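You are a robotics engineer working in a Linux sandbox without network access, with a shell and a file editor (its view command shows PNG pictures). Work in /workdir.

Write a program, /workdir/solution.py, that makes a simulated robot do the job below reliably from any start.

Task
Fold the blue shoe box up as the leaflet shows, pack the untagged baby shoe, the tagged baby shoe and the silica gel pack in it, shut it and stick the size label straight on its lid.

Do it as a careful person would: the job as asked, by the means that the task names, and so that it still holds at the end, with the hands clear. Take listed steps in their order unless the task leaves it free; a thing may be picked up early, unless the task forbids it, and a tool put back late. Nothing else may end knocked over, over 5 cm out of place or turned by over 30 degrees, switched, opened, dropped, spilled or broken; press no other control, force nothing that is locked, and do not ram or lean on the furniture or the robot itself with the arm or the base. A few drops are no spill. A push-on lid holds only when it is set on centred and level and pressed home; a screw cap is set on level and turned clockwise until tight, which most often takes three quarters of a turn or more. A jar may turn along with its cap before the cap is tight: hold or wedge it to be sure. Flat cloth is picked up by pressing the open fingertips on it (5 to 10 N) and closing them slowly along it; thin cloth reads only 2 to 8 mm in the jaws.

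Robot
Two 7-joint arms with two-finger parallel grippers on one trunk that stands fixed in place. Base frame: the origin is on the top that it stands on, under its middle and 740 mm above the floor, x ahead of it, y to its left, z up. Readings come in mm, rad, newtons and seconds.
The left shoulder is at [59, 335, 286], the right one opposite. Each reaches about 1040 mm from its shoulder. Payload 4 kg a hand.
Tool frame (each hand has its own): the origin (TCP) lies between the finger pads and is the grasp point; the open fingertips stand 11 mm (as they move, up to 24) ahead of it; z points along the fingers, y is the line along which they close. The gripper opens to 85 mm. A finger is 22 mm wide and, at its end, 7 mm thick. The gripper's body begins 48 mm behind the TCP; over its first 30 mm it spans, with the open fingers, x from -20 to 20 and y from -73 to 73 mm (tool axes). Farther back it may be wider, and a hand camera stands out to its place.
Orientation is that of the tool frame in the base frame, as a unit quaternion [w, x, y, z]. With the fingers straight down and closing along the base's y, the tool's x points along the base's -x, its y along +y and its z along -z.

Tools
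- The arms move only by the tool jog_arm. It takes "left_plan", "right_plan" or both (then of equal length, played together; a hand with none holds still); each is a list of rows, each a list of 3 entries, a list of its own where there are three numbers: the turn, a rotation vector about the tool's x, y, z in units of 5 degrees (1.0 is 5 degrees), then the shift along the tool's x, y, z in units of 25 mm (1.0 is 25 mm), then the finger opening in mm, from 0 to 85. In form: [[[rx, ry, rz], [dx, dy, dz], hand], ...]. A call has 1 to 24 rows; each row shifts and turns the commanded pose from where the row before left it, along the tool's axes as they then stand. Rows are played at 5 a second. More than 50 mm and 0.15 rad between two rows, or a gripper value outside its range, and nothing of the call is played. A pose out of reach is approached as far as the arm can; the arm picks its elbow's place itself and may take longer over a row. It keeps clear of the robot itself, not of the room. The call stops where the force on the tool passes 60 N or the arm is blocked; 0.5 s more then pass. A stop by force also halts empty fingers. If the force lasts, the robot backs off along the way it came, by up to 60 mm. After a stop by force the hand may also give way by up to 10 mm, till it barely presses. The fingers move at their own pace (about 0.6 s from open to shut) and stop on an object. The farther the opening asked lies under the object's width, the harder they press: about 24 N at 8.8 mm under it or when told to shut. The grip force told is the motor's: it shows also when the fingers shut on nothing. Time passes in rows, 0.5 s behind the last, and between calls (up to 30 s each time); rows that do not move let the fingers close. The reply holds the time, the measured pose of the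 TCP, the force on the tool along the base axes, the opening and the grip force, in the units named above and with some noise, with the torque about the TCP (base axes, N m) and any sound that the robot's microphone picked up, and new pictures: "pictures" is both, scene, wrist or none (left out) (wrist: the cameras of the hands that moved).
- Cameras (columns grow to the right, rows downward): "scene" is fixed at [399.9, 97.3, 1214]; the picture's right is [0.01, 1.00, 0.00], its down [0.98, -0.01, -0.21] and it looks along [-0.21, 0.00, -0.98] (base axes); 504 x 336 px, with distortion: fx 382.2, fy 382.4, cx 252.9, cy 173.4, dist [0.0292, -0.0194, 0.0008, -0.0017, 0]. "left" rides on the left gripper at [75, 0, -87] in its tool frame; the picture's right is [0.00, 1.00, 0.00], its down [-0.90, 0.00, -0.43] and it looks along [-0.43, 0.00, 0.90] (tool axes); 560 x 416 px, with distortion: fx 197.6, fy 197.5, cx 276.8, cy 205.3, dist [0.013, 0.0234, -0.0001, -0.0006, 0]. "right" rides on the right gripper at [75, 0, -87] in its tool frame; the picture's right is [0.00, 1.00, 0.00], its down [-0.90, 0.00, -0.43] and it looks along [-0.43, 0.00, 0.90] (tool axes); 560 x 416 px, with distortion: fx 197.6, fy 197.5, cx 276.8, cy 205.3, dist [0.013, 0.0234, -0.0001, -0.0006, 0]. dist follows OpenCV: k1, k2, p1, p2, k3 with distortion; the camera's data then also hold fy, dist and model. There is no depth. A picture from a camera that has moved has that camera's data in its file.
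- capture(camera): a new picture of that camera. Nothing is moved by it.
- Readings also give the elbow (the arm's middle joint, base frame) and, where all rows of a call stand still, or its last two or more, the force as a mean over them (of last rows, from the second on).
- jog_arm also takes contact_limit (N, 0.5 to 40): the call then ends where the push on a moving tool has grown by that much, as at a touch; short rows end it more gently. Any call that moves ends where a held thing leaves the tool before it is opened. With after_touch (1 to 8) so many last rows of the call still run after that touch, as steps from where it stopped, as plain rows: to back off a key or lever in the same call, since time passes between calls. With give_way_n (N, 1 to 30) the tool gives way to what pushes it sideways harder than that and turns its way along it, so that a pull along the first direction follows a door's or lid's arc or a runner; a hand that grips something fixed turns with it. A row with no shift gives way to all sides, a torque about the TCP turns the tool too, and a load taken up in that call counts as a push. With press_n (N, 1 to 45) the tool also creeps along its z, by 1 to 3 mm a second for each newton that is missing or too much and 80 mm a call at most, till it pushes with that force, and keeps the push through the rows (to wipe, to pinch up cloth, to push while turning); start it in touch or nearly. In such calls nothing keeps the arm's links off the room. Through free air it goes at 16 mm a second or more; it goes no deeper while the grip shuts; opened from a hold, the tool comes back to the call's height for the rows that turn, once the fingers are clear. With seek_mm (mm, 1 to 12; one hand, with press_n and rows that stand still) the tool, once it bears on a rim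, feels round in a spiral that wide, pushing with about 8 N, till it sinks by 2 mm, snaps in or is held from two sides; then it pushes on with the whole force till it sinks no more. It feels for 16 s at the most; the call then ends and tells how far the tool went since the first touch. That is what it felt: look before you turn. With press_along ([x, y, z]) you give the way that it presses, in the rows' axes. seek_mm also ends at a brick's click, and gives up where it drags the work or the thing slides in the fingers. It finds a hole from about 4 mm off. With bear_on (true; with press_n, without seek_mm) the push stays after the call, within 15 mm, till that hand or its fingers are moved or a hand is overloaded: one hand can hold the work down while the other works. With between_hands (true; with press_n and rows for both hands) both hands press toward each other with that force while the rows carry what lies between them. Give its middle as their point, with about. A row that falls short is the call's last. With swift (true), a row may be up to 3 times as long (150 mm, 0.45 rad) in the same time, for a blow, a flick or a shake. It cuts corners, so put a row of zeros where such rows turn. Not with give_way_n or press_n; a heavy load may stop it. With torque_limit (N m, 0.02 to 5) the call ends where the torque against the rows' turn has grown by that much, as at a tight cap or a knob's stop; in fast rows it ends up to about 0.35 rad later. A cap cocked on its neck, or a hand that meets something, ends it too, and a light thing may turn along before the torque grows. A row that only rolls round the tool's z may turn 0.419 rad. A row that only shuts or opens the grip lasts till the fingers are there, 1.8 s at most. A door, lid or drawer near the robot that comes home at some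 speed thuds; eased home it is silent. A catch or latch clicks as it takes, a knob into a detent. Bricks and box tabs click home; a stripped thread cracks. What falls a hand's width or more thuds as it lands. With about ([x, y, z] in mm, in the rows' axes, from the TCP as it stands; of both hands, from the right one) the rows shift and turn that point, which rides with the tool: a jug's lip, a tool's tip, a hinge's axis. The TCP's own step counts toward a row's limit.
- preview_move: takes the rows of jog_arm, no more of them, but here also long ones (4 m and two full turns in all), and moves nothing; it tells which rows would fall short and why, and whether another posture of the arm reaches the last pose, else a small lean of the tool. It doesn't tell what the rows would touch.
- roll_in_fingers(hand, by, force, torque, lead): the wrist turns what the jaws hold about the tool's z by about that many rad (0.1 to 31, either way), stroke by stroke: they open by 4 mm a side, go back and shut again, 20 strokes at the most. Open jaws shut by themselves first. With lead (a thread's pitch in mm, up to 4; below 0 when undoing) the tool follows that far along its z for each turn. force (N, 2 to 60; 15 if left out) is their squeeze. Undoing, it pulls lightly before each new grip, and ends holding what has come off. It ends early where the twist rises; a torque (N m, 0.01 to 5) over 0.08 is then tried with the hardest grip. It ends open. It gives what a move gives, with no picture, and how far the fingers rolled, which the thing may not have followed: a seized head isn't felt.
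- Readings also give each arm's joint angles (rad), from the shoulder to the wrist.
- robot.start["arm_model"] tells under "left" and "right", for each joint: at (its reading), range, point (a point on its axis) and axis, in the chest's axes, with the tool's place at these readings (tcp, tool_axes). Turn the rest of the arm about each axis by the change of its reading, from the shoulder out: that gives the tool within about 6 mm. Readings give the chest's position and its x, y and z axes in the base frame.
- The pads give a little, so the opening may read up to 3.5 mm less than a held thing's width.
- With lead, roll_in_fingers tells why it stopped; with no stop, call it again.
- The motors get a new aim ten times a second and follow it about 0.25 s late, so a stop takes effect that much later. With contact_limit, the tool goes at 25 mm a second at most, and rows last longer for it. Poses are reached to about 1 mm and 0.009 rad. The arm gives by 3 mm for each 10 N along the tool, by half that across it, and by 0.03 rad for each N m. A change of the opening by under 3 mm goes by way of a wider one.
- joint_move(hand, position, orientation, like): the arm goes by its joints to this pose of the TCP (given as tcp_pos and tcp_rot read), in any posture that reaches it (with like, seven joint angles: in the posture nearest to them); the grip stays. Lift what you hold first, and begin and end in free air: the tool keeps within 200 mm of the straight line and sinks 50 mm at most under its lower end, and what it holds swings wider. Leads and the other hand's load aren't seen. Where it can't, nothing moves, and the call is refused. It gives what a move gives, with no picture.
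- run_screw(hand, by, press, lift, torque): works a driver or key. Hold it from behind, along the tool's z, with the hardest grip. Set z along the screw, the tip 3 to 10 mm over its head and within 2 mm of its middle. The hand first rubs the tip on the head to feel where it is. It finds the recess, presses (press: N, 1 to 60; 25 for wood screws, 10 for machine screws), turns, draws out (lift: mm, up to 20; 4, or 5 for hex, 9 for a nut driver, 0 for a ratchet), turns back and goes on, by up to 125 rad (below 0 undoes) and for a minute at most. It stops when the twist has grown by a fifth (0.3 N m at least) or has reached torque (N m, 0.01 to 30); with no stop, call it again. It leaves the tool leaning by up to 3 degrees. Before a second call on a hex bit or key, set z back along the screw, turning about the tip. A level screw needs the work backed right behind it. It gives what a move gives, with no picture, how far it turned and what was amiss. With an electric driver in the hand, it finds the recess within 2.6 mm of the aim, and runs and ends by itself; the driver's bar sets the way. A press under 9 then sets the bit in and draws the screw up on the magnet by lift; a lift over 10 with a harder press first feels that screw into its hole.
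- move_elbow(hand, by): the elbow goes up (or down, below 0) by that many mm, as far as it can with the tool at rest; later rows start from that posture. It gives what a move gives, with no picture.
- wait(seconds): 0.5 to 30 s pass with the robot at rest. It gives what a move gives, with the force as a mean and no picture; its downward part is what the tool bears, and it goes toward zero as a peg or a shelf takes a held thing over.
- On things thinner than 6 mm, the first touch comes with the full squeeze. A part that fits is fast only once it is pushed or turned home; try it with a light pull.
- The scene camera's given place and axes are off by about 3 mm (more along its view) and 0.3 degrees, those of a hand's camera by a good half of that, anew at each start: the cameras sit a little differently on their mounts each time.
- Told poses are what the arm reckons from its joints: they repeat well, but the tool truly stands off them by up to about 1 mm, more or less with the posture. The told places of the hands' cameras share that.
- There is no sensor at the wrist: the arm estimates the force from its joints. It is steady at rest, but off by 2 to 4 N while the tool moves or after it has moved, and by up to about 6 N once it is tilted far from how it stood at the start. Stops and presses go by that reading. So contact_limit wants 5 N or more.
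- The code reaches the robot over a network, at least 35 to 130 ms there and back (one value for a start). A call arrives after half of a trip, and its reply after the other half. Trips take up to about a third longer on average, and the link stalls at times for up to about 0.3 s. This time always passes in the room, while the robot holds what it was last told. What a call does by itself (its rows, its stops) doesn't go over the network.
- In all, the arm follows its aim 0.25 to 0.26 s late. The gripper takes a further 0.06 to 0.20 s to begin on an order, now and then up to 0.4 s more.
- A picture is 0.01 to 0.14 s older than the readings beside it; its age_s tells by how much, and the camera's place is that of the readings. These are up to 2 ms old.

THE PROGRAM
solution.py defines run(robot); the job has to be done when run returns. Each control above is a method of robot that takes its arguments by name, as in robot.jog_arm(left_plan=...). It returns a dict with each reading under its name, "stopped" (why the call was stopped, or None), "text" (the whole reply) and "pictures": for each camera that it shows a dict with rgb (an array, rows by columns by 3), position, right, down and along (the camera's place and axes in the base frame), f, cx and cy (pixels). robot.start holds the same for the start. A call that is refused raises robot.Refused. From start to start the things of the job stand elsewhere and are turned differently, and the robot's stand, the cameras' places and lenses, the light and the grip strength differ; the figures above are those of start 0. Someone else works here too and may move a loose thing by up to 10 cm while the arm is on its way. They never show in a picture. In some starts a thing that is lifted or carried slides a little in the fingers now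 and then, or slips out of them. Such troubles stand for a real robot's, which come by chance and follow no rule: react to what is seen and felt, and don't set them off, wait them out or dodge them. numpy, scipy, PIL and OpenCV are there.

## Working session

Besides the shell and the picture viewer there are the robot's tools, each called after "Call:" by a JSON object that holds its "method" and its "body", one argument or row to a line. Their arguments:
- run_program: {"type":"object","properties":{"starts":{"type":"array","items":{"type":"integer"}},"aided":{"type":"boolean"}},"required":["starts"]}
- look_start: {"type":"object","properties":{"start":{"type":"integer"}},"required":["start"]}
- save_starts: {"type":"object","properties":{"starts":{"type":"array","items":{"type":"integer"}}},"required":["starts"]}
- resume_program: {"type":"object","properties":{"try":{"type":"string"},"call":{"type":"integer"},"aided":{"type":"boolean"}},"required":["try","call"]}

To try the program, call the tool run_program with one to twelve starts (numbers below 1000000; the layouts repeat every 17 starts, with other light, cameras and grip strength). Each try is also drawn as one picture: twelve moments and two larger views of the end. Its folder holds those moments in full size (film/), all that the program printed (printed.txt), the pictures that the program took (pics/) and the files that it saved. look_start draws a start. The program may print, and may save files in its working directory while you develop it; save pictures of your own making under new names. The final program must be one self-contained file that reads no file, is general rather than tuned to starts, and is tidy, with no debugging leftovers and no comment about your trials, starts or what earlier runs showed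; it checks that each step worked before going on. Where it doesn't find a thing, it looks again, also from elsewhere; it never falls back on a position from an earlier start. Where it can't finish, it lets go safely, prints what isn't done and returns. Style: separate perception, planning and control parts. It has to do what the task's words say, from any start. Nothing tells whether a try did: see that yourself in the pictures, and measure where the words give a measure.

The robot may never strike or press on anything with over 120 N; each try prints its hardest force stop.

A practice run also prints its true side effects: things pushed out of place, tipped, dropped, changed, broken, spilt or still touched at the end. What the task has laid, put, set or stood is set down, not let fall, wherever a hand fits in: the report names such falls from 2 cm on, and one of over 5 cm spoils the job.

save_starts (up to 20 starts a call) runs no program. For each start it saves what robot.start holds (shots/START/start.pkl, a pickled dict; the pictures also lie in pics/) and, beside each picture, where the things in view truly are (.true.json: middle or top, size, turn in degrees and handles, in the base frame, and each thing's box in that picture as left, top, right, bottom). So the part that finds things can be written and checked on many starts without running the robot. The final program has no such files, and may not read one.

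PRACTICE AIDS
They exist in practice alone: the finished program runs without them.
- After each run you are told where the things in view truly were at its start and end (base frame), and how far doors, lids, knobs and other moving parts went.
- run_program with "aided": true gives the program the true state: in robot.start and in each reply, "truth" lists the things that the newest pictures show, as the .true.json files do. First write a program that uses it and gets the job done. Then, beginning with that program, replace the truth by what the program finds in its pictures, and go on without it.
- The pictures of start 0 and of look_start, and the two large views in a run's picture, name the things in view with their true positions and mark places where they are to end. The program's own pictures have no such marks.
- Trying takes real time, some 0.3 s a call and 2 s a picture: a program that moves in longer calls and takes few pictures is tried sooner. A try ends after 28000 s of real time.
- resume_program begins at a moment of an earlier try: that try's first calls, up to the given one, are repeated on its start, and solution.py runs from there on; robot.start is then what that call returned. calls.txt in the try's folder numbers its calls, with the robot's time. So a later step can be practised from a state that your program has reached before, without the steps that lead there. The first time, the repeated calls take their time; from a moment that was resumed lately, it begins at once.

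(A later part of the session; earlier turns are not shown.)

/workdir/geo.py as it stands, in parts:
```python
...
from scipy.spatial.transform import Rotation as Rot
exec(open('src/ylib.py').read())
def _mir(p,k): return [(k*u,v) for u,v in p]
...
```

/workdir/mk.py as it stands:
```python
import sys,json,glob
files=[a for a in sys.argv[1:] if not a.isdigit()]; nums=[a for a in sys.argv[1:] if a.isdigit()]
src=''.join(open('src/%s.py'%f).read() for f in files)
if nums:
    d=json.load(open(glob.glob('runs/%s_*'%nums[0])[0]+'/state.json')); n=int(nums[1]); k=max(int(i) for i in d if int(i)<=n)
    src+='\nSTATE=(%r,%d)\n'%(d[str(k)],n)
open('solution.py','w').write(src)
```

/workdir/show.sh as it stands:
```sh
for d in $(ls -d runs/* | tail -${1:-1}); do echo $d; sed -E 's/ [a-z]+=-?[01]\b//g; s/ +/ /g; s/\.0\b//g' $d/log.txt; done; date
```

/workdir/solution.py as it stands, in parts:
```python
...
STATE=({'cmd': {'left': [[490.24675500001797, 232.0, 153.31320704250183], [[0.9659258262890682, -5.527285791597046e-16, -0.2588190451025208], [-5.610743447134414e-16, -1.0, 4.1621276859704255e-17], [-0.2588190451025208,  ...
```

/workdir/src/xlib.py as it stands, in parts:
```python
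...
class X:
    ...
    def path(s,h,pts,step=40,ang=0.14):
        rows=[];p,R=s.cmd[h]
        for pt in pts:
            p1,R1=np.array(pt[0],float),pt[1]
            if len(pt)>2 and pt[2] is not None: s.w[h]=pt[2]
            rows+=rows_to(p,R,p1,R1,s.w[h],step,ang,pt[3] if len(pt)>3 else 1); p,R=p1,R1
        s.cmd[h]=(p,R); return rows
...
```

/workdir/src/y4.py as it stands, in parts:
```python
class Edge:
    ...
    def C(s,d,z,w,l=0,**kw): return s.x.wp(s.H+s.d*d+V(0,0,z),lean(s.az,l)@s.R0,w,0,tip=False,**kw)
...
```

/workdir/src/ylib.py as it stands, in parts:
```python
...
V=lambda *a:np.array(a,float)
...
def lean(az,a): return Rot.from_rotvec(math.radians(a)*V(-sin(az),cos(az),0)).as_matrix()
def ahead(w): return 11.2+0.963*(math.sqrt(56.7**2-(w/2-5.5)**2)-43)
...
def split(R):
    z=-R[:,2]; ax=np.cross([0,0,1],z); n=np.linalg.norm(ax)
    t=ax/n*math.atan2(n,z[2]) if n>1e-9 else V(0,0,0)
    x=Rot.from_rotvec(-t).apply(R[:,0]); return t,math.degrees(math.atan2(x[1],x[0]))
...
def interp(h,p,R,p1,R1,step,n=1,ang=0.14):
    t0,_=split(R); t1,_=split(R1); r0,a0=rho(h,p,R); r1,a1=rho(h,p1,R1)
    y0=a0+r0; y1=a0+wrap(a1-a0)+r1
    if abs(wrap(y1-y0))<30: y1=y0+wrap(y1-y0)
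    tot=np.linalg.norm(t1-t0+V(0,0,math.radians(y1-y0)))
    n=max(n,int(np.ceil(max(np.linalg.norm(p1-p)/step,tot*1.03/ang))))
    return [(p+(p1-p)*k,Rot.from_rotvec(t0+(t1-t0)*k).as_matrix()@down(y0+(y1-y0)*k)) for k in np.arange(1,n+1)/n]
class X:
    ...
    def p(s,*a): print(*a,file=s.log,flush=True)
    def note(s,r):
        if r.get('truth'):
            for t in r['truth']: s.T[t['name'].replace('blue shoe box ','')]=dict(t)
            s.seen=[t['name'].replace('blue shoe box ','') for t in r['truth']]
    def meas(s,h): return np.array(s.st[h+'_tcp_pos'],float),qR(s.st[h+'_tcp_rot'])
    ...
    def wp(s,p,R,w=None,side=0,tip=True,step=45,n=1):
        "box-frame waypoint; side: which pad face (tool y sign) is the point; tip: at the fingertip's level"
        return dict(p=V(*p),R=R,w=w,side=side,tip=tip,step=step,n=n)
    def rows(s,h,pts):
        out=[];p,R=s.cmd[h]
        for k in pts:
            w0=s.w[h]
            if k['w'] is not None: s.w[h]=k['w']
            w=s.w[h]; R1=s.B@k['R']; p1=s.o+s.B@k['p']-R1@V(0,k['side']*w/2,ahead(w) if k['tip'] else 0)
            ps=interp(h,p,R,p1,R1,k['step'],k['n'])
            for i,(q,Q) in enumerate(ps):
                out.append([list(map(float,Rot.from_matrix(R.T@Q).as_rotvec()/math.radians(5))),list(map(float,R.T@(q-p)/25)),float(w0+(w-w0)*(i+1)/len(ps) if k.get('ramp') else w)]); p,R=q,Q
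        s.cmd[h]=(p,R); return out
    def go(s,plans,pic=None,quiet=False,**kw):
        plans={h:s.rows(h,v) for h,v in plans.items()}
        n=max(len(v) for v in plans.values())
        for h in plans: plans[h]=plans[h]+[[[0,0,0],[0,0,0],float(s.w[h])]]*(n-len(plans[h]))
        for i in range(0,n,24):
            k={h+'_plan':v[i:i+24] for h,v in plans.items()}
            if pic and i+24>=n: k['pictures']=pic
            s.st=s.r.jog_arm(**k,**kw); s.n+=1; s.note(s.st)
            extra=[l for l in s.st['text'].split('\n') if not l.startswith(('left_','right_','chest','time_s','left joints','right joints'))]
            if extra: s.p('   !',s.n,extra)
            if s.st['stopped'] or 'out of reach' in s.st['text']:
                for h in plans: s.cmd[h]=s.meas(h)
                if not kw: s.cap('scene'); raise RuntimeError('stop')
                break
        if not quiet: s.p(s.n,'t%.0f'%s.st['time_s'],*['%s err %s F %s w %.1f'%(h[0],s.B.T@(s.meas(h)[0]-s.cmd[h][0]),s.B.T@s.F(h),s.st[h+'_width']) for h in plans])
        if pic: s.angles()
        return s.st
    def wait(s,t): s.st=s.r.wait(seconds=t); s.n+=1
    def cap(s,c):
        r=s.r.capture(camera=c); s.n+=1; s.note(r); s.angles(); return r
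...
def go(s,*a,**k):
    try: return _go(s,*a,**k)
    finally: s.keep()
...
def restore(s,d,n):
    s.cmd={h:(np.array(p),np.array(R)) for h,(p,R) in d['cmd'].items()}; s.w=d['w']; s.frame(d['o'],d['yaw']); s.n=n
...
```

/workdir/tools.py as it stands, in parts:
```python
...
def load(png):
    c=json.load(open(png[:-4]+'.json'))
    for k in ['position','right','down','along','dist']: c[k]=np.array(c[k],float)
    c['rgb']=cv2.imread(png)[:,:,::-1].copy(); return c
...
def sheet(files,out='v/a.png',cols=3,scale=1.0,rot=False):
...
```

```bash
cd /workdir; cat > src/m.py <<'E'
def run(robot):
    x=X(robot); x.restore(*STATE); A='left'; k=1
    try:
        e=Edge(x,(0,-5),90-90*k,0,-90)
        for z in (53,49,45,41):
            x.go({A:[e.C(104.5,z,0,n=2)]},pic='scene')
        x.go({A:[e.C(104.5,52,0,n=2),e.C(104.5,57,30,n=3),e.C(104.5,130,30)]},pic='both')
    except RuntimeError as e: x.p('ABORT',e)
E
python mk.py ylib y4 y5 m 024 40
```

```text
(no output)
```

Call:
{"method": "resume_program", "body": {
  "try": "024_start16",
  "call": 40,
  "aided": true
}}

```text
start 16: the program ran to its end; ended at 120 s after 5 calls; force stops 0; side effects: shoebox left back ear is still touched; shoebox left side is still touched; picture: runs/025_start16/film.png
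truly, at the start (base frame, mm): blue shoe box middle [276.0, 90.0, 2.0], turned 88.0 degrees; untagged baby shoe middle [356.0, -306.0, 31.0], turned -113.0 degrees; blue shoe box inside top [272.0, 90.0, 3.0], turned 88.0 degrees; tagged baby shoe middle [11.0, -168.0, 31.0], turned 103.0 degrees; silica gel pack middle [157.0, -242.0, 13.0], turned 171.0 degrees; size label middle [327.0, 458.0, 75.0], turned 124.0 degrees; shoe strap middle [363.0, -309.0, 46.0], turned to -0.0 degrees (shut 0.0, open 110.0); blue shoe box front wall middle [380.0, 87.0, 2.0], turned to 0.0 degrees (shut 90.0, open 0.0); blue shoe box right front ear middle [382.0, 222.0, 2.0], turned to -0.0 degrees (shut 90.0, open 0.0); blue shoe box left front ear middle [375.0, -48.0, 2.0], turned to -0.0 degrees (shut 90.0, open 0.0); blue shoe box right outer wall middle [280.0, 236.0, 2.0], turned to -0.0 degrees (shut 90.0, open 0.0); blue shoe box left inner wall middle [270.0, -137.0, 2.0], turned to 0.0 degrees (shut 90.0, open 0.0); blue shoe box right wall top middle [281.0, 277.0, 2.0], turned to 0.0 degrees (shut 90.0, open 0.0); blue shoe box left wall top middle [271.0, -97.0, 2.0], turned to 0.0 degrees (shut 90.0, open 0.0); blue shoe box right inner wall middle [282.0, 317.0, 2.0], turned to 0.0 degrees (shut 90.0, open 0.0); blue shoe box left outer wall middle [272.0, -56.0, 2.0], turned to -0.0 degrees (shut 90.0, open 0.0)
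truly, at the end (base frame, mm): blue shoe box middle [425.0, 62.0, 2.0], turned 90.0 degrees; untagged baby shoe middle [356.0, -306.0, 31.0], turned -113.0 degrees; blue shoe box inside top [421.0, 62.0, 3.0], turned 90.0 degrees; tagged baby shoe middle [11.0, -168.0, 31.0], turned 103.0 degrees; silica gel pack middle [157.0, -242.0, 13.0], turned 171.0 degrees; size label middle [327.0, 458.0, 75.0], turned 124.0 degrees; blue shoe box left back ear middle [380.0, -60.0, 39.0], turned to 55.8 degrees (shut 90.0, open 0.0); blue shoe box left outer wall middle [424.0, -84.0, 2.0], turned to -0.0 degrees (shut 90.0, open 0.0); blue shoe box right inner wall middle [426.0, 185.0, 82.0], turned to 72.2 degrees (shut 90.0, open 0.0); blue shoe box left wall top middle [424.0, -125.0, 2.0], turned to 0.4 degrees (shut 90.0, open 0.0); blue shoe box right lid wing middle [352.0, 188.0, 142.0], turned to 0.1 degrees (shut 90.0, open 0.0); blue shoe box right wall top middle [426.0, 218.0, 63.0], turned to 31.5 degrees (shut 90.0, open 0.0); blue shoe box right front ear middle [467.0, 169.0, 41.0], turned to 84.9 degrees (shut 90.0, open 0.0); blue shoe box right back ear middle [387.0, 167.0, 39.0], turned to 89.6 degrees (shut 90.0, open 0.0); blue shoe box left inner wall middle [423.0, -165.0, 2.0], turned to -0.0 degrees (shut 90.0, open 0.0); blue shoe box right outer wall middle [426.0, 194.0, 31.0], turned to 51.2 degrees (shut 90.0, open 0.0)
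truly, parts that move: shoe strap turns from 0 (shut) to 110 (open) degrees: -0 at the start, -0 to -0 on the way, -0 at the end; blue shoe box front wall turns from 90 (shut) to 0 (open) degrees: 0 at the start, 0 to 87.1 on the way, 82.2 at the end; blue shoe box right front ear turns from 90 (shut) to 0 (open) degrees: -0 at the start, -12.8 to 160.5 on the way, 84.9 at the end; blue shoe box left front ear turns from 90 (shut) to 0 (open) degrees: -0 at the start, -12.8 to -0 on the way, -12.7 at the end; blue shoe box right outer wall turns from 90 (shut) to 0 (open) degrees: -0 at the start, -0 to 90.4 on the way, 51.2 at the end; blue shoe box left inner wall turns from 90 (shut) to 0 (open) degrees: 0 at the start, 0 to 0 on the way, -0 at the end; blue shoe box right wall top turns from 90 (shut) to 0 (open) degrees: 0 at the start, -1.1 to 60 on the way, 31.5 at the end; blue shoe box left wall top turns from 90 (shut) to 0 (open) degrees: 0 at the start, 0 to 0.4 on the way, 0.4 at the end
```

```bash
cd /workdir; sh show.sh; python -c "
from tools import *
import glob
f=sorted(glob.glob('runs/024_start16/pics/*left.png'))+sorted(glob.glob('runs/025_start16/pics/*left.png'))
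print([k.split('/')[-1] for k in f])
sheet(f[-6:])
"
```

```text
runs/025_start16
41 t115 l err [ 1.1 -0.9 5.8] F [ 2.3 2.9 16. ] w 9.2
 ANG 41 riw=123 row=90 rwt=56 lbe=56 rfe=90 rbe=90 lfe=-13 box [424, 61, 2] 90 0
42 t116 l err [ 1.2 -0.9 9.6] F [ 2.6 4.9 25.4] w 9.2
 ANG 42 riw=122 row=90 rwt=58 lbe=56 rfe=90 rbe=90 lfe=-13 box [424, 61, 2] 90 0
43 t117 l err [ 1.1 -1. 13.5] F [ 3.9 6.6 33.9] w 9.2
 ANG 43 riw=121 row=90 rwt=59 lbe=56 rfe=90 rbe=90 lfe=-13 box [425, 61, 2] 90 0
44 t118 l err [ 1.1 -1. 16.5] F [ 5.4 8.3 40. ] w 9.2
 ANG 44 riw=120 row=90 rwt=60 lbe=56 rfe=90 rbe=90 lfe=-13 box [425, 61, 2] 90 0
45 t120 l err [ 0.5 0.6 -1. ] F [-0.4 0.8 -0.4] w 30
 ANG 45 lbe=56 riw=72 rwt=32 rfe=85 rbe=90 row=51 box [425, 62, 2] 90 0
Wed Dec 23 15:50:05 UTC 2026
['051_left.png', '052_left.png', '053_left.png', '054_left.png', '055_left.png', '060_left.png', '065_left.png']
```

View /workdir/v/a.png

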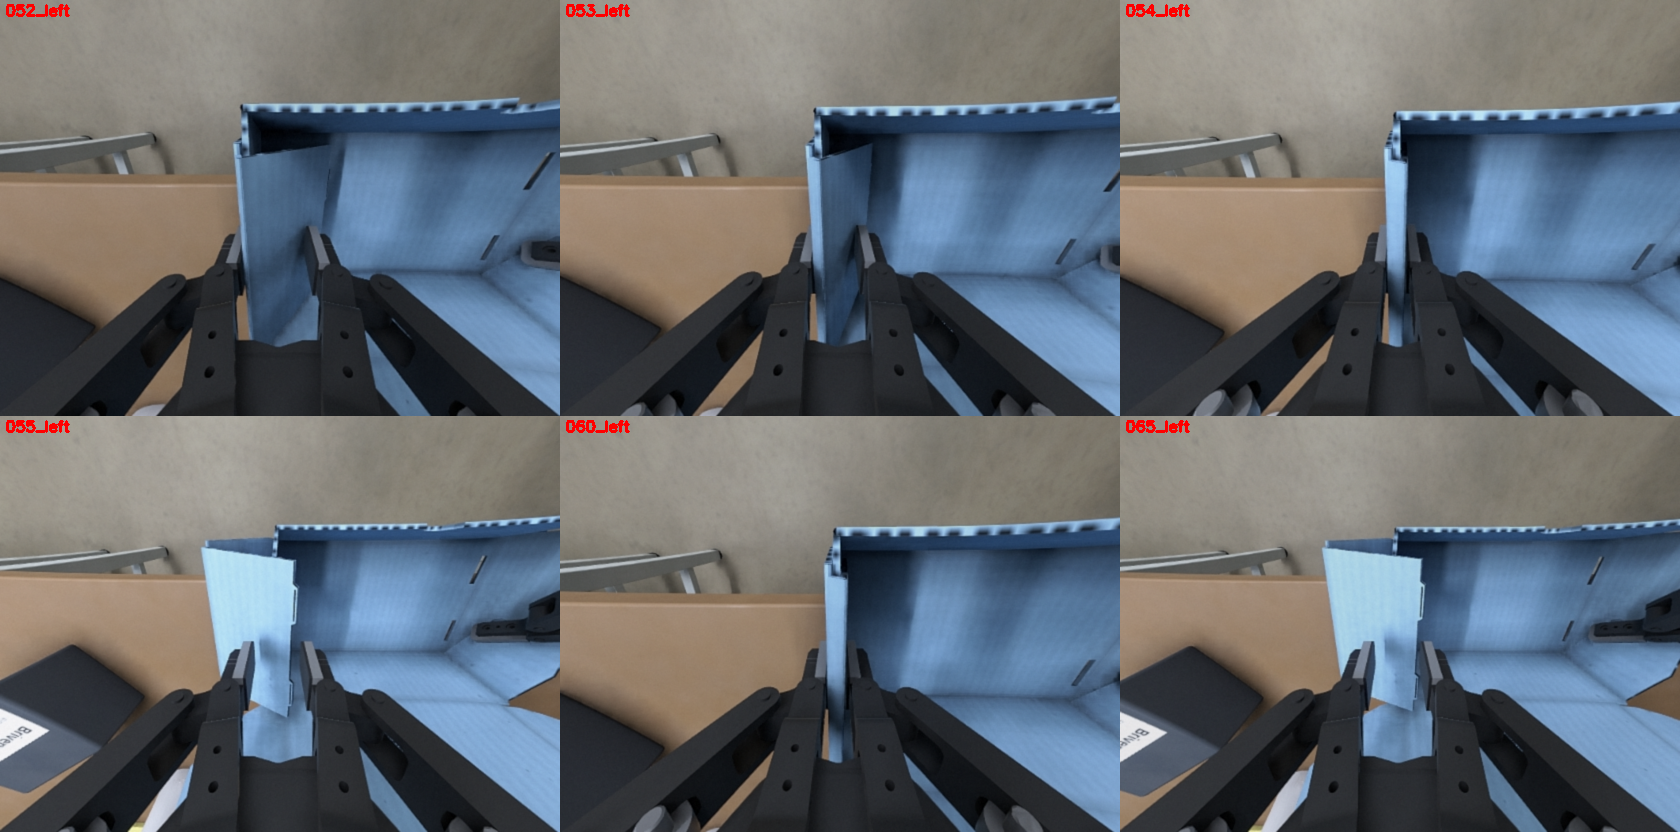

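```bash
cd /workdir; cat > src/m.py <<'E'
def run(robot):
    x=X(robot); x.restore(*STATE); A='left'; k=1
    try:
        e=Edge(x,(0,-5),90-90*k,0,-90)
        x.go({A:[e.C(104,57,13,n=3)]},pic='scene')
        for z in (42,34,30,26,22,18):
            x.go({A:[e.C(104,z,13,n=2)]},pic='scene')
        x.go({A:[e.C(104.5,40,13,n=2),e.C(104.5,57,30,n=3),e.C(104.5,130,30)]},pic='both')
    except RuntimeError as e: x.p('ABORT',e)
E
python mk.py ylib y4 y5 m 024 40
```

```text
(no output)
```

Call:
{"method": "resume_program", "body": {
  "try": "024_start16",
  "call": 40,
  "aided": true
}}

```text
start 16: the program ran to its end; ended at 118 s after 3 calls; force stops 0; side effects: shoebox left back ear is still touched; shoebox right side is still touched; shoebox right inner is still touched; shoebox left side is still touched; picture: runs/026_start16/film.png
truly, at the start (base frame, mm): blue shoe box middle [276.0, 90.0, 2.0], turned 88.0 degrees; untagged baby shoe middle [356.0, -306.0, 31.0], turned -113.0 degrees; blue shoe box inside top [272.0, 90.0, 3.0], turned 88.0 degrees; tagged baby shoe middle [11.0, -168.0, 31.0], turned 103.0 degrees; silica gel pack middle [157.0, -242.0, 13.0], turned 171.0 degrees; size label middle [327.0, 458.0, 75.0], turned 124.0 degrees; shoe strap middle [363.0, -309.0, 46.0], turned to -0.0 degrees (shut 0.0, open 110.0); blue shoe box front wall middle [380.0, 87.0, 2.0], turned to 0.0 degrees (shut 90.0, open 0.0); blue shoe box right front ear middle [382.0, 222.0, 2.0], turned to -0.0 degrees (shut 90.0, open 0.0); blue shoe box left front ear middle [375.0, -48.0, 2.0], turned to -0.0 degrees (shut 90.0, open 0.0); blue shoe box right outer wall middle [280.0, 236.0, 2.0], turned to -0.0 degrees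 (shut 90.0, open 0.0); blue shoe box left inner wall middle [270.0, -137.0, 2.0], turned to 0.0 degrees (shut 90.0, open 0.0); blue shoe box right wall top middle [281.0, 277.0, 2.0], turned to 0.0 degrees (shut 90.0, open 0.0); blue shoe box left wall top middle [271.0, -97.0, 2.0], turned to 0.0 degrees (shut 90.0, open 0.0); blue shoe box right inner wall middle [282.0, 317.0, 2.0], turned to 0.0 degrees (shut 90.0, open 0.0); blue shoe box left outer wall middle [272.0, -56.0, 2.0], turned to -0.0 degrees (shut 90.0, open 0.0)
truly, at the end (base frame, mm): blue shoe box middle [425.0, 62.0, 5.0], turned 90.0 degrees; untagged baby shoe middle [356.0, -306.0, 31.0], turned -113.0 degrees; blue shoe box inside top [421.0, 62.0, 6.0], turned 90.0 degrees; tagged baby shoe middle [11.0, -168.0, 31.0], turned 103.0 degrees; silica gel pack middle [157.0, -242.0, 13.0], turned 171.0 degrees; size label middle [327.0, 458.0, 75.0], turned 124.0 degrees; blue shoe box right inner wall middle [425.0, 161.0, 48.0], turned to 122.3 degrees (shut 90.0, open 0.0); blue shoe box right outer wall middle [425.0, 170.0, 44.0], turned to 90.3 degrees (shut 90.0, open 0.0); blue shoe box left back ear middle [381.0, -60.0, 41.0], turned to 55.7 degrees (shut 90.0, open 0.0); blue shoe box right wall top middle [425.0, 166.0, 83.0], turned to 52.6 degrees (shut 90.0, open 0.0); blue shoe box right front ear middle [467.0, 166.0, 46.0], turned to 89.9 degrees (shut 90.0, open 0.0); blue shoe box left outer wall middle [424.0, -84.0, 2.0], turned to -0.7 degrees (shut 90.0, open 0.0); blue shoe box right back ear middle [387.0, 167.0, 44.0], turned to 90.0 degrees (shut 90.0, open 0.0); blue shoe box left wall top middle [424.0, -125.0, 2.0], turned to 1.2 degrees (shut 90.0, open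 0.0); blue shoe box left inner wall middle [424.0, -165.0, 2.0], turned to 0.6 degrees (shut 90.0, open 0.0); blue shoe box left front ear middle [502.0, -73.0, 38.0], turned to -12.7 degrees (shut 90.0, open 0.0)
truly, parts that move: shoe strap turns from 0 (shut) to 110 (open) degrees: -0 at the start, -0 to -0 on the way, -0 at the end; blue shoe box front wall turns from 90 (shut) to 0 (open) degrees: 0 at the start, 0 to 0 on the way, 0 at the end; blue shoe box right front ear turns from 90 (shut) to 0 (open) degrees: -0 at the start, -0 to 90 on the way, 89.9 at the end; blue shoe box left front ear turns from 90 (shut) to 0 (open) degrees: -0 at the start, -12.7 to -0 on the way, -12.7 at the end; blue shoe box right outer wall turns from 90 (shut) to 0 (open) degrees: -0 at the start, -0 to 90.4 on the way, 90.3 at the end; blue shoe box left inner wall turns from 90 (shut) to 0 (open) degrees: 0 at the start, 0 to 0.6 on the way, 0.6 at the end; blue shoe box right wall top turns from 90 (shut) to 0 (open) degrees: 0 at the start, 0 to 53.9 on the way, 52.6 at the end; blue shoe box left wall top turns from 90 (shut) to 0 (open) degrees: 0 at the start, 0 to 1.2 on the way, 1.2 at the end
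```

```bash
cd /workdir; sh show.sh
```

```text
runs/026_start16
41 t117 l err [-0.6 -1.1 0.9] F [-0.1 -0. 4.2] w 13.6
 ANG 41 riw=122 row=90 rwt=52 lbe=56 rfe=90 rbe=90 lfe=-13 box [424, 62, 2] 90 0
 ! 42 ['stopped in row 2 (left hand): the held thing left the tool; the commanded pose is now the measured one']
 ANG 43 riw=122 row=90 lbe=56 rwt=52 rfe=90 rbe=90 lfe=-13 box [425, 62, 5] 90 1
ABORT stop
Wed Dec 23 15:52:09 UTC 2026
```

```bash
cd /workdir; python - <<'E'
s=open('src/ylib.py').read()
a=s.index("    def rows(s,h,pts):"); b=s.index("        if not quiet:")
new='''    def path(s,h,pts):
        out=[];p,R=s.cmd[h]; w=s.w[h]
        for k in pts:
            if k['w'] is not None: w=k['w']
            R1=s.B@k['R']; p1=s.o+s.B@k['p']-R1@V(0,k['side']*w/2,ahead(w) if k['tip'] else 0)
            out+=[(q,Q,w) for q,Q in interp(h,p,R,p1,R1,k['step'],k['n'])]; p,R=p1,R1
        return out
    def rows(s,h,path):
        out=[];p,R=s.cmd[h]
        for q,Q,w in path:
            out.append([list(map(float,Rot.from_matrix(R.T@Q).as_rotvec()/math.radians(5))),list(map(float,R.T@(q-p)/25)),float(w)]); p,R=q,Q; s.w[h]=w
        s.cmd[h]=(p,R); return out
    def go(s,plans,pic=None,quiet=False,**kw):
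        import re
        paths={h:s.path(h,v) for h,v in plans.items()}
        n=max(len(v) for v in paths.values())
        for h in plans: paths[h]=paths[h]+[paths[h][-1]]*(n-len(paths[h]))
        i=0; again=0
        while i<n:
            k={h+'_plan':s.rows(h,v[i:i+24]) for h,v in paths.items()}
            if pic and i+24>=n: k['pictures']=pic
            s.st=s.r.jog_arm(**k,**kw); s.n+=1; s.note(s.st)
            extra=[l for l in s.st['text'].split('\\n') if not l.startswith(('left_','right_','chest','time_s','left joints','right joints'))]
            if extra: s.p('   !',s.n,extra)
            if s.st['stopped'] or 'out of reach' in s.st['text']:
                for h in plans: s.cmd[h]=s.meas(h)
                m=re.search(r'stopped in row (\\d+).*held thing left',s.st['text'])
                if m and again<4:
                    again+=1; i+=max(0,int(m.group(1))-2); continue
                if not kw: s.cap('scene'); raise RuntimeError('stop')
                break
            i+=24
'''
open('src/ylib.py','w').write(s[:a]+new+s[b:])
E
cat > src/m.py <<'E'
def run(robot):
    x=X(robot); x.restore(*STATE); A='left'; k=1
    try:
        e=Edge(x,(0,-5),90-90*k,0,-90)
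        I=lambda u,z,l,w,**kw:x.wp((k*u,-5,z),lean(e.az,l)@e.R0,w,-e.side,**kw)
        x.go({A:[I(*p) for p in[(64,70,8,68),(63,62,8,63),(64,54,6,57),(66,46,4,51),(69,39,2,45),(73,33,0,39)]]},pic='scene')
        x.go({A:[I(*p) for p in[(77,29,0,34),(82,26,0,29),(87,24,0,24),(92,22,0,19),(97,21,0,14)]]},pic='scene')
        for z in (34,30,26,22,18):
            x.go({A:[e.C(104,z,14,n=2)]},pic='scene')
        x.go({A:[e.C(104.5,40,14,n=2),e.C(104.5,57,30,n=3),e.C(104.5,130,30)]},pic='both')
    except RuntimeError as e: x.p('ABORT',e)
E
python mk.py ylib y4 y5 m 024 37
```

```text
(no output)
```

Call:
{"method": "resume_program", "body": {
  "try": "024_start16",
  "call": 37,
  "aided": true
}}

```text
start 16: the program ran to its end; ended at 121 s after 9 calls; force stops 0; side effects: shoebox left back ear is still touched; shoebox left side is still touched; picture: runs/027_start16/film.png
truly, at the start (base frame, mm): blue shoe box middle [276.0, 90.0, 2.0], turned 88.0 degrees; untagged baby shoe middle [356.0, -306.0, 31.0], turned -113.0 degrees; blue shoe box inside top [272.0, 90.0, 3.0], turned 88.0 degrees; tagged baby shoe middle [11.0, -168.0, 31.0], turned 103.0 degrees; silica gel pack middle [157.0, -242.0, 13.0], turned 171.0 degrees; size label middle [327.0, 458.0, 75.0], turned 124.0 degrees; shoe strap middle [363.0, -309.0, 46.0], turned to -0.0 degrees (shut 0.0, open 110.0); blue shoe box front wall middle [380.0, 87.0, 2.0], turned to 0.0 degrees (shut 90.0, open 0.0); blue shoe box right front ear middle [382.0, 222.0, 2.0], turned to -0.0 degrees (shut 90.0, open 0.0); blue shoe box left front ear middle [375.0, -48.0, 2.0], turned to -0.0 degrees (shut 90.0, open 0.0); blue shoe box right outer wall middle [280.0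, 236.0, 2.0], turned to -0.0 degrees (shut 90.0, open 0.0); blue shoe box left inner wall middle [270.0, -137.0, 2.0], turned to 0.0 degrees (shut 90.0, open 0.0); blue shoe box right wall top middle [281.0, 277.0, 2.0], turned to 0.0 degrees (shut 90.0, open 0.0); blue shoe box left wall top middle [271.0, -97.0, 2.0], turned to 0.0 degrees (shut 90.0, open 0.0); blue shoe box right inner wall middle [282.0, 317.0, 2.0], turned to 0.0 degrees (shut 90.0, open 0.0); blue shoe box left outer wall middle [272.0, -56.0, 2.0], turned to -0.0 degrees (shut 90.0, open 0.0)
truly, at the end (base frame, mm): blue shoe box middle [423.0, 62.0, 2.0], turned 90.0 degrees; untagged baby shoe middle [356.0, -306.0, 31.0], turned -113.0 degrees; blue shoe box inside top [419.0, 62.0, 3.0], turned 90.0 degrees; tagged baby shoe middle [11.0, -168.0, 31.0], turned 103.0 degrees; silica gel pack middle [157.0, -242.0, 13.0], turned 171.0 degrees; size label middle [327.0, 458.0, 75.0], turned 124.0 degrees; blue shoe box left back ear middle [380.0, -60.0, 40.0], turned to 55.0 degrees (shut 90.0, open 0.0); blue shoe box left outer wall middle [424.0, -84.0, 2.0], turned to -0.0 degrees (shut 90.0, open 0.0); blue shoe box right inner wall middle [423.0, 185.0, 83.0], turned to 72.9 degrees (shut 90.0, open 0.0); blue shoe box left wall top middle [425.0, -125.0, 2.0], turned to 0.4 degrees (shut 90.0, open 0.0); blue shoe box right lid wing middle [347.0, 187.0, 142.0], turned to 0.1 degrees (shut 90.0, open 0.0); blue shoe box right wall top middle [423.0, 218.0, 64.0], turned to 29.9 degrees (shut 90.0, open 0.0); blue shoe box right front ear middle [464.0, 170.0, 41.0], turned to 84.8 degrees (shut 90.0, open 0.0); blue shoe box left inner wall middle [425.0, -165.0, 2.0], turned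 to -0.0 degrees (shut 90.0, open 0.0); blue shoe box right back ear middle [384.0, 167.0, 40.0], turned to 89.6 degrees (shut 90.0, open 0.0); blue shoe box left front ear middle [502.0, -72.0, 36.0], turned to -12.7 degrees (shut 90.0, open 0.0)
truly, parts that move: shoe strap turns from 0 (shut) to 110 (open) degrees: -0 at the start, -0 to -0 on the way, -0 at the end; blue shoe box front wall turns from 90 (shut) to 0 (open) degrees: 0 at the start, 0 to 87.1 on the way, 82.2 at the end; blue shoe box right front ear turns from 90 (shut) to 0 (open) degrees: -0 at the start, -12.8 to 160.5 on the way, 84.8 at the end; blue shoe box left front ear turns from 90 (shut) to 0 (open) degrees: -0 at the start, -12.8 to -0 on the way, -12.7 at the end; blue shoe box right outer wall turns from 90 (shut) to 0 (open) degrees: -0 at the start, -0 to 90.4 on the way, 90 at the end; blue shoe box left inner wall turns from 90 (shut) to 0 (open) degrees: 0 at the start, 0 to 0 on the way, -0 at the end; blue shoe box right wall top turns from 90 (shut) to 0 (open) degrees: 0 at the start, -1.1 to 60.6 on the way, 29.9 at the end; blue shoe box left wall top turns from 90 (shut) to 0 (open) degrees: 0 at the start, 0 to 0.4 on the way, 0.4 at the end
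```

```bash
cd /workdir; sh show.sh
```

```text
runs/027_start16
 ! 38 ['stopped in row 6 (left hand): the held thing left the tool; the commanded pose is now the measured one']
39 t113 l err [-0.8 -0.4 1.9] F [-2.7 0.9 3. ] w 39.6
 ANG 39 riw=126 lbe=56 row=90 rwt=17 rfe=90 rbe=91 lfe=-13 box [425, 62, 2] 90 0
40 t114 l err [-3. -0.5 6.8] F [-4.3 3.5 14.2] w 21.2
 ANG 40 riw=125 row=90 lbe=55 rwt=40 rfe=90 rbe=90 lfe=-13 box [425, 62, 2] 90 0
41 t115 l err [-0.7 -2. 8.8] F [ 1. 0.7 16.7] w 16
 ANG 41 riw=124 row=90 lbe=55 rwt=49 rfe=90 rbe=90 lfe=-13 box [425, 62, 2] 90 0
42 t116 l err [-0.2 -2.4 6.1] F [-1.7 0.6 11.9] w 15.2
 ANG 42 row=90 riw=123 lbe=55 rfe=90 rbe=90 rwt=51 lfe=-13 box [425, 62, 2] 90 0
43 t117 l err [-0.3 -2.2 7.4] F [-0.5 0.7 15.7] w 14.8
 ANG 43 row=90 riw=122 lbe=55 rfe=90 rbe=90 rwt=52 lfe=-13 box [425, 62, 2] 90 0
44 t118 l err [ 0. -2.1 11.1] F [-0.1 2.7 22.9] w 14.4
 ANG 44 row=90 riw=121 lbe=55 rfe=90 rbe=90 rwt=55 lfe=-13 box [425, 62, 2] 90 0
45 t119 l err [-0.4 -2.1 14.4] F [ 1.2 4.1 30.4] w 14.4
 ANG 45 row=90 riw=115 lbe=55 rfe=90 rbe=90 rwt=61 lfe=-13 box [425, 62, 2] 90 0
46 t121 l err [0.2 0. 0.8] F [-0.1 0.6 -1.3] w 30
 ANG 46 lbe=55 riw=73 rwt=30 rfe=85 rbe=90 lfe=-13 box [423, 62, 2] 90 0
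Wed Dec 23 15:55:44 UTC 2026
```

```bash
cd /workdir; cat > src/m.py <<'E'
def run(robot):
    x=X(robot); x.restore(*STATE); A='left'; k=1
    try:
        e=Edge(x,(0,-5),90-90*k,0,-90)
        x.go({A:[e.C(104.5,18,11,n=3)]},pic='both')
        for z in (14,10,8):
            x.go({A:[e.C(104.5,z,11,n=3)]},pic='both')
            x.wait(2); x.p(x.st['text'][-200:] if 'click' in x.st['text'] else '')
        x.go({A:[e.C(104.5,40,14,n=2),e.C(104.5,57,30,n=3),e.C(104.5,130,30)]},pic='both')
    except RuntimeError as e: x.p('ABORT',e)
E
python mk.py ylib y4 y5 m 027 45; cat runs/027_start16/calls.txt | tail -3
```

```text
44 118.1 s jog_arm
45 119.1 s jog_arm
46 121.0 s jog_arm
```

Call:
{"method": "resume_program", "body": {
  "try": "027_start16",
  "call": 45,
  "aided": true
}}

```text
start 16: the program ran to its end; ended at 134 s after 8 calls; force stops 0; side effects: shoebox left back ear is still touched; shoebox left side is still touched; picture: runs/028_start16/film.png
truly, at the start (base frame, mm): blue shoe box middle [276.0, 90.0, 2.0], turned 88.0 degrees; untagged baby shoe middle [356.0, -306.0, 31.0], turned -113.0 degrees; blue shoe box inside top [272.0, 90.0, 3.0], turned 88.0 degrees; tagged baby shoe middle [11.0, -168.0, 31.0], turned 103.0 degrees; silica gel pack middle [157.0, -242.0, 13.0], turned 171.0 degrees; size label middle [327.0, 458.0, 75.0], turned 124.0 degrees; shoe strap middle [363.0, -309.0, 46.0], turned to -0.0 degrees (shut 0.0, open 110.0); blue shoe box front wall middle [380.0, 87.0, 2.0], turned to 0.0 degrees (shut 90.0, open 0.0); blue shoe box right front ear middle [382.0, 222.0, 2.0], turned to -0.0 degrees (shut 90.0, open 0.0); blue shoe box left front ear middle [375.0, -48.0, 2.0], turned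 to -0.0 degrees (shut 90.0, open 0.0); blue shoe box right outer wall middle [280.0, 236.0, 2.0], turned to -0.0 degrees (shut 90.0, open 0.0); blue shoe box left inner wall middle [270.0, -137.0, 2.0], turned to 0.0 degrees (shut 90.0, open 0.0); blue shoe box right wall top middle [281.0, 277.0, 2.0], turned to 0.0 degrees (shut 90.0, open 0.0); blue shoe box left wall top middle [271.0, -97.0, 2.0], turned to 0.0 degrees (shut 90.0, open 0.0); blue shoe box right inner wall middle [282.0, 317.0, 2.0], turned to 0.0 degrees (shut 90.0, open 0.0); blue shoe box left outer wall middle [272.0, -56.0, 2.0], turned to -0.0 degrees (shut 90.0, open 0.0)
truly, at the end (base frame, mm): blue shoe box middle [424.0, 62.0, 2.0], turned 90.0 degrees; untagged baby shoe middle [356.0, -306.0, 31.0], turned -113.0 degrees; blue shoe box inside top [420.0, 62.0, 3.0], turned 90.0 degrees; tagged baby shoe middle [11.0, -168.0, 31.0], turned 103.0 degrees; silica gel pack middle [157.0, -242.0, 13.0], turned 171.0 degrees; size label middle [327.0, 458.0, 75.0], turned 124.0 degrees; blue shoe box left back ear middle [380.0, -60.0, 40.0], turned to 55.1 degrees (shut 90.0, open 0.0); blue shoe box left outer wall middle [424.0, -84.0, 2.0], turned to -0.0 degrees (shut 90.0, open 0.0); blue shoe box right inner wall middle [424.0, 182.0, 78.0], turned to 72.9 degrees (shut 90.0, open 0.0); blue shoe box left wall top middle [424.0, -125.0, 2.0], turned to 0.4 degrees (shut 90.0, open 0.0); blue shoe box right lid wing middle [348.0, 187.0, 142.0], turned to 0.1 degrees (shut 90.0, open 0.0); blue shoe box right wall top middle [424.0, 217.0, 64.0], turned to 38.3 degrees (shut 90.0, open 0.0); blue shoe box right front ear middle [464.0, 170.0, 41.0], turned to 84.8 degrees (shut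 90.0, open 0.0); blue shoe box left inner wall middle [424.0, -165.0, 2.0], turned to 0.1 degrees (shut 90.0, open 0.0); blue shoe box right back ear middle [385.0, 167.0, 40.0], turned to 89.5 degrees (shut 90.0, open 0.0); blue shoe box left front ear middle [501.0, -72.0, 36.0], turned to -12.7 degrees (shut 90.0, open 0.0)
truly, parts that move: shoe strap turns from 0 (shut) to 110 (open) degrees: -0 at the start, -0 to -0 on the way, -0 at the end; blue shoe box front wall turns from 90 (shut) to 0 (open) degrees: 0 at the start, 0 to 0 on the way, 0 at the end; blue shoe box right front ear turns from 90 (shut) to 0 (open) degrees: -0 at the start, -0 to 90 on the way, 84.8 at the end; blue shoe box left front ear turns from 90 (shut) to 0 (open) degrees: -0 at the start, -12.7 to -0 on the way, -12.7 at the end; blue shoe box right outer wall turns from 90 (shut) to 0 (open) degrees: -0 at the start, -0 to 90.3 on the way, 89.8 at the end; blue shoe box left inner wall turns from 90 (shut) to 0 (open) degrees: 0 at the start, 0 to 0.1 on the way, 0.1 at the end; blue shoe box right wall top turns from 90 (shut) to 0 (open) degrees: 0 at the start, 0 to 69.8 on the way, 38.3 at the end; blue shoe box left wall top turns from 90 (shut) to 0 (open) degrees: 0 at the start, 0 to 0.4 on the way, 0.4 at the end
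```

```bash
cd /workdir; sh show.sh
```

```text
runs/028_start16
46 t120 l err [-0.1 -2.1 14.1] F [ 1.9 4.1 30. ] w 12.8
 ANG 46 row=90 riw=114 lbe=55 rfe=90 rbe=90 rwt=63 lfe=-13 box [425, 62, 2] 90 0
47 t122 l err [-0.1 -2.2 18. ] F [ 2.5 6. 38.6] w 12.4
 ANG 47 row=90 riw=113 lbe=55 rfe=90 rbe=90 rwt=64 lfe=-13 box [425, 62, 2] 90 0

49 t125 l err [-0.4 -2.8 21.5] F [ 3.5 7.4 46.4] w 12.4
 ANG 49 row=90 riw=108 lbe=55 rfe=90 rbe=90 rwt=70 lfe=-13 box [425, 62, 2] 90 0

51 t129 l err [-0.5 -3.1 23.4] F [ 5. 7.7 51.1] w 12.4
 ANG 51 row=90 riw=108 lbe=55 rfe=90 rbe=90 rwt=70 lfe=-13 box [425, 62, 2] 90 0

53 t134 l err [0.3 0. 1.1] F [-0.3 0.4 0.2] w 30
 ANG 53 lbe=55 riw=73 rwt=38 rfe=85 rbe=90 lfe=-13 box [424, 62, 2] 90 0
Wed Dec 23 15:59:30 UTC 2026
```

```bash
cd /workdir; cat > src/m.py <<'E'
def run(robot):
    x=X(robot); x.restore(*STATE); A='left'; k=1
    try:
        e=Edge(x,(0,-5),90-90*k,0,-90)
        x.go({A:[e.C(104.5,10,7.5,n=4)]},pic='both')
        x.go({A:[e.C(104.5,8,4,n=4)]},pic='both')
        x.go({A:[e.C(104.5,30,4,n=2),e.C(104.5,34,30,n=3),e.C(104.5,130,30)]},pic='both')
    except RuntimeError as e: x.p('ABORT',e)
E
python mk.py ylib y4 y5 m 028 49; cat runs/028_start16/calls.txt | tail -6
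```

```text
48 124.2 s wait
49 125.3 s jog_arm
50 127.9 s wait
51 129.0 s jog_arm
52 131.6 s wait
53 133.5 s jog_arm
```

Call:
{"method": "resume_program", "body": {
  "try": "028_start16",
  "call": 49,
  "aided": true
}}

```text
start 16: the program ran to its end; ended at 131 s after 3 calls; force stops 0; side effects: shoebox left back ear is still touched; shoebox left side is still touched; picture: runs/029_start16/film.png
truly, at the start (base frame, mm): blue shoe box middle [276.0, 90.0, 2.0], turned 88.0 degrees; untagged baby shoe middle [356.0, -306.0, 31.0], turned -113.0 degrees; blue shoe box inside top [272.0, 90.0, 3.0], turned 88.0 degrees; tagged baby shoe middle [11.0, -168.0, 31.0], turned 103.0 degrees; silica gel pack middle [157.0, -242.0, 13.0], turned 171.0 degrees; size label middle [327.0, 458.0, 75.0], turned 124.0 degrees; shoe strap middle [363.0, -309.0, 46.0], turned to -0.0 degrees (shut 0.0, open 110.0); blue shoe box front wall middle [380.0, 87.0, 2.0], turned to 0.0 degrees (shut 90.0, open 0.0); blue shoe box right front ear middle [382.0, 222.0, 2.0], turned to -0.0 degrees (shut 90.0, open 0.0); blue shoe box left front ear middle [375.0, -48.0, 2.0], turned to -0.0 degrees (shut 90.0, open 0.0); blue shoe box right outer wall middle [280.0, 236.0, 2.0], turned to -0.0 degrees (shut 90.0, open 0.0); blue shoe box left inner wall middle [270.0, -137.0, 2.0], turned to 0.0 degrees (shut 90.0, open 0.0); blue shoe box right wall top middle [281.0, 277.0, 2.0], turned to 0.0 degrees (shut 90.0, open 0.0); blue shoe box left wall top middle [271.0, -97.0, 2.0], turned to 0.0 degrees (shut 90.0, open 0.0); blue shoe box right inner wall middle [282.0, 317.0, 2.0], turned to 0.0 degrees (shut 90.0, open 0.0); blue shoe box left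 outer wall middle [272.0, -56.0, 2.0], turned to -0.0 degrees (shut 90.0, open 0.0)
truly, at the end (base frame, mm): blue shoe box middle [424.0, 62.0, 2.0], turned 90.0 degrees; untagged baby shoe middle [356.0, -306.0, 31.0], turned -113.0 degrees; blue shoe box inside top [420.0, 62.0, 3.0], turned 90.0 degrees; tagged baby shoe middle [11.0, -168.0, 31.0], turned 103.0 degrees; silica gel pack middle [157.0, -242.0, 13.0], turned 171.0 degrees; size label middle [327.0, 458.0, 75.0], turned 124.0 degrees; blue shoe box left back ear middle [380.0, -60.0, 40.0], turned to 55.2 degrees (shut 90.0, open 0.0); blue shoe box left outer wall middle [424.0, -84.0, 2.0], turned to -0.0 degrees (shut 90.0, open 0.0); blue shoe box right inner wall middle [424.0, 182.0, 78.0], turned to 73.0 degrees (shut 90.0, open 0.0); blue shoe box left wall top middle [424.0, -125.0, 2.0], turned to 0.4 degrees (shut 90.0, open 0.0); blue shoe box right lid wing middle [348.0, 187.0, 142.0], turned to 0.1 degrees (shut 90.0, open 0.0); blue shoe box right wall top middle [424.0, 217.0, 64.0], turned to 38.3 degrees (shut 90.0, open 0.0); blue shoe box right front ear middle [465.0, 170.0, 41.0], turned to 84.8 degrees (shut 90.0, open 0.0); blue shoe box right back ear middle [385.0, 167.0, 40.0], turned to 89.5 degrees (shut 90.0, open 0.0); blue shoe box left inner wall middle [424.0, -165.0, 2.0], turned to 0.2 degrees (shut 90.0, open 0.0); blue shoe box left front ear middle [501.0, -72.0, 37.0], turned to -12.7 degrees (shut 90.0, open 0.0)
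truly, parts that move: shoe strap turns from 0 (shut) to 110 (open) degrees: -0 at the start, -0 to -0 on the way, -0 at the end; blue shoe box front wall turns from 90 (shut) to 0 (open) degrees: 0 at the start, 0 to 0 on the way, 0 at the end; blue shoe box right front ear turns from 90 (shut) to 0 (open) degrees: -0 at the start, -0 to 89.7 on the way, 84.8 at the end; blue shoe box left front ear turns from 90 (shut) to 0 (open) degrees: -0 at the start, -12.7 to -0 on the way, -12.7 at the end; blue shoe box right outer wall turns from 90 (shut) to 0 (open) degrees: -0 at the start, -0 to 90 on the way, 90 at the end; blue shoe box left inner wall turns from 90 (shut) to 0 (open) degrees: 0 at the start, 0 to 0.2 on the way, 0.2 at the end; blue shoe box right wall top turns from 90 (shut) to 0 (open) degrees: 0 at the start, 0 to 70.3 on the way, 38.3 at the end; blue shoe box left wall top turns from 90 (shut) to 0 (open) degrees: 0 at the start, 0 to 0.4 on the way, 0.4 at the end
```

```bash
cd /workdir; sh show.sh; python -c "
from tools import *
import glob
f=sorted(glob.glob('runs/029_start16/pics/*.png'))
print([k.split('/')[-1] for k in f])
sheet(f[-6:])
"
```

```text
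runs/029_start16
50 t127 l err [ 0.1 -2.7 21.4] F [ 4.9 6.7 46.3] w 12.4
 ANG 50 row=90 riw=108 lbe=55 rfe=90 rbe=90 rwt=70 lfe=-13 box [425, 62, 2] 90 0
51 t128 l err [ 1.3 -2.9 23.2] F [ 6.1 7.5 51.6] w 9.6
 ANG 51 row=90 riw=110 lbe=55 rfe=90 rbe=90 rwt=70 lfe=-13 box [425, 62, 2] 90 0
52 t131 l err [0.2 0.2 0.7] F [ 0.1 0.7 -0.2] w 30.4
 ANG 52 lbe=55 riw=73 rwt=38 rfe=85 rbe=90 lfe=-13 box [424, 62, 2] 90 0
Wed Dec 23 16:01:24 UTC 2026
['073_left.png', '073_scene.png', '074_left.png', '074_scene.png', '075_left.png', '075_scene.png', '076_left.png', '076_scene.png']
```

```bash
cd /workdir; python -c "
import cv2,numpy as np
a=cv2.imread('runs/029_start16/pics/075_left.png')[40:416,130:430]; b=cv2.imread('runs/029_start16/pics/075_scene.png')[110:280,170:400]
a=cv2.resize(a,None,fx=2.4,fy=2.4,interpolation=cv2.INTER_CUBIC); b=cv2.resize(b,None,fx=4,fy=4,interpolation=cv2.INTER_CUBIC)
h=max(a.shape[0],b.shape[0]); pad=lambda i:np.vstack([i,np.zeros((h-i.shape[0],i.shape[1],3),np.uint8)])
cv2.imwrite('v/a.png',np.hstack([pad(a),pad(b)]))
"; python - <<'E'
import json
for t in json.load(open('/workdir/shots/16/pics/000_scene.true.json'))['things']:
    print({k:v for k,v in t.items() if k not in('box',)})
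E
```

```text
{'name': 'blue shoe box', 'centre': [276.0, 90.0, 2.0], 'size': [216.0, 133.0, 3.0], 'yaw': 88.0, 'tilt': 0, 'foot_top_z': [0.0, 3.0]}
{'name': 'untagged baby shoe', 'centre': [356.0, -306.0, 31.0], 'size': [54.0, 135.0, 62.0], 'yaw': -113.0, 'tilt': 0, 'foot_top_z': [0.0, 62.0]}
{'name': 'blue shoe box inside', 'top': [272.0, 90.0, 3.0], 'size': [172.0, 106.0], 'yaw': 88.0}
{'name': 'tagged baby shoe', 'centre': [11.0, -168.0, 31.0], 'size': [54.0, 135.0, 62.0], 'yaw': 103.0, 'tilt': 0, 'foot_top_z': [0.0, 62.0]}
{'name': 'silica gel pack', 'centre': [157.0, -242.0, 13.0], 'size': [40.0, 30.0, 25.0], 'yaw': 171.0, 'tilt': 0, 'foot_top_z': [0.0, 25.0]}
{'name': 'size label', 'centre': [327.0, 458.0, 75.0], 'size': [102.0, 92.0, 0.0], 'yaw': 124.0, 'tilt': 0, 'foot_top_z': [74.0, 76.0]}
{'name': 'shoe strap', 'centre': [363.0, -309.0, 46.0], 'handles': [[370.0, -286.0, 33.0]], 'moves': 'turns', 'axis': [0.92, -0.4, 0.0], 'pivot': [351.0, -329.0, 30.0], 'now': -0.0, 'shut_open': [0.0, 110.0]}
{'name': 'blue shoe box front wall', 'centre': [380.0, 87.0, 2.0], 'moves': 'turns', 'axis': [-0.03, -1.0, 0.0], 'pivot': [342.0, 88.0, 2.0], 'now': 0.0, 'shut_open': [90.0, 0.0]}
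{'name': 'blue shoe box right front ear', 'centre': [382.0, 222.0, 2.0], 'handles': [[379.0, 247.0, 2.0]], 'moves': 'turns', 'axis': [1.0, -0.03, 0.0], 'pivot': [383.0, 192.0, 2.0], 'now': -0.0, 'shut_open': [90.0, 0.0]}
{'name': 'blue shoe box left front ear', 'centre': [375.0, -48.0, 2.0], 'handles': [[370.0, -72.0, 2.0]], 'moves': 'turns', 'axis': [-1.0, 0.03, 0.0], 'pivot': [378.0, -18.0, 2.0], 'now': -0.0, 'shut_open': [90.0, 0.0]}
{'name': 'blue shoe box right outer wall', 'centre': [280.0, 236.0, 2.0], 'moves': 'turns', 'axis': [1.0, -0.03, 0.0], 'pivot': [279.0, 198.0, 2.0], 'now': -0.0, 'shut_open': [90.0, 0.0]}
{'name': 'blue shoe box left inner wall', 'centre': [270.0, -137.0, 2.0], 'handles': [[269.0, -166.0, 2.0]], 'moves': 'turns', 'axis': [-1.0, 0.03, 0.0], 'pivot': [271.0, -100.0, 2.0], 'now': 0.0, 'shut_open': [90.0, 0.0]}
{'name': 'blue shoe box right wall top', 'centre': [281.0, 277.0, 2.0], 'moves': 'turns', 'axis': [1.0, -0.03, 0.0], 'pivot': [281.0, 273.0, 2.0], 'now': 0.0, 'shut_open': [90.0, 0.0]}
{'name': 'blue shoe box left wall top', 'centre': [271.0, -97.0, 2.0], 'moves': 'turns', 'axis': [-1.0, 0.03, 0.0], 'pivot': [271.0, -93.0, 2.0], 'now': 0.0, 'shut_open': [90.0, 0.0]}
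{'name': 'blue shoe box right inner wall', 'centre': [282.0, 317.0, 2.0], 'handles': [[283.0, 346.0, 2.0]], 'moves': 'turns', 'axis': [1.0, -0.03, 0.0], 'pivot': [281.0, 280.0, 2.0], 'now': 0.0, 'shut_open': [90.0, 0.0]}
{'name': 'blue shoe box left outer wall', 'centre': [272.0, -56.0, 2.0], 'moves': 'turns', 'axis': [-1.0, 0.03, 0.0], 'pivot': [273.0, -18.0, 2.0], 'now': -0.0, 'shut_open': [90.0, 0.0]}
```

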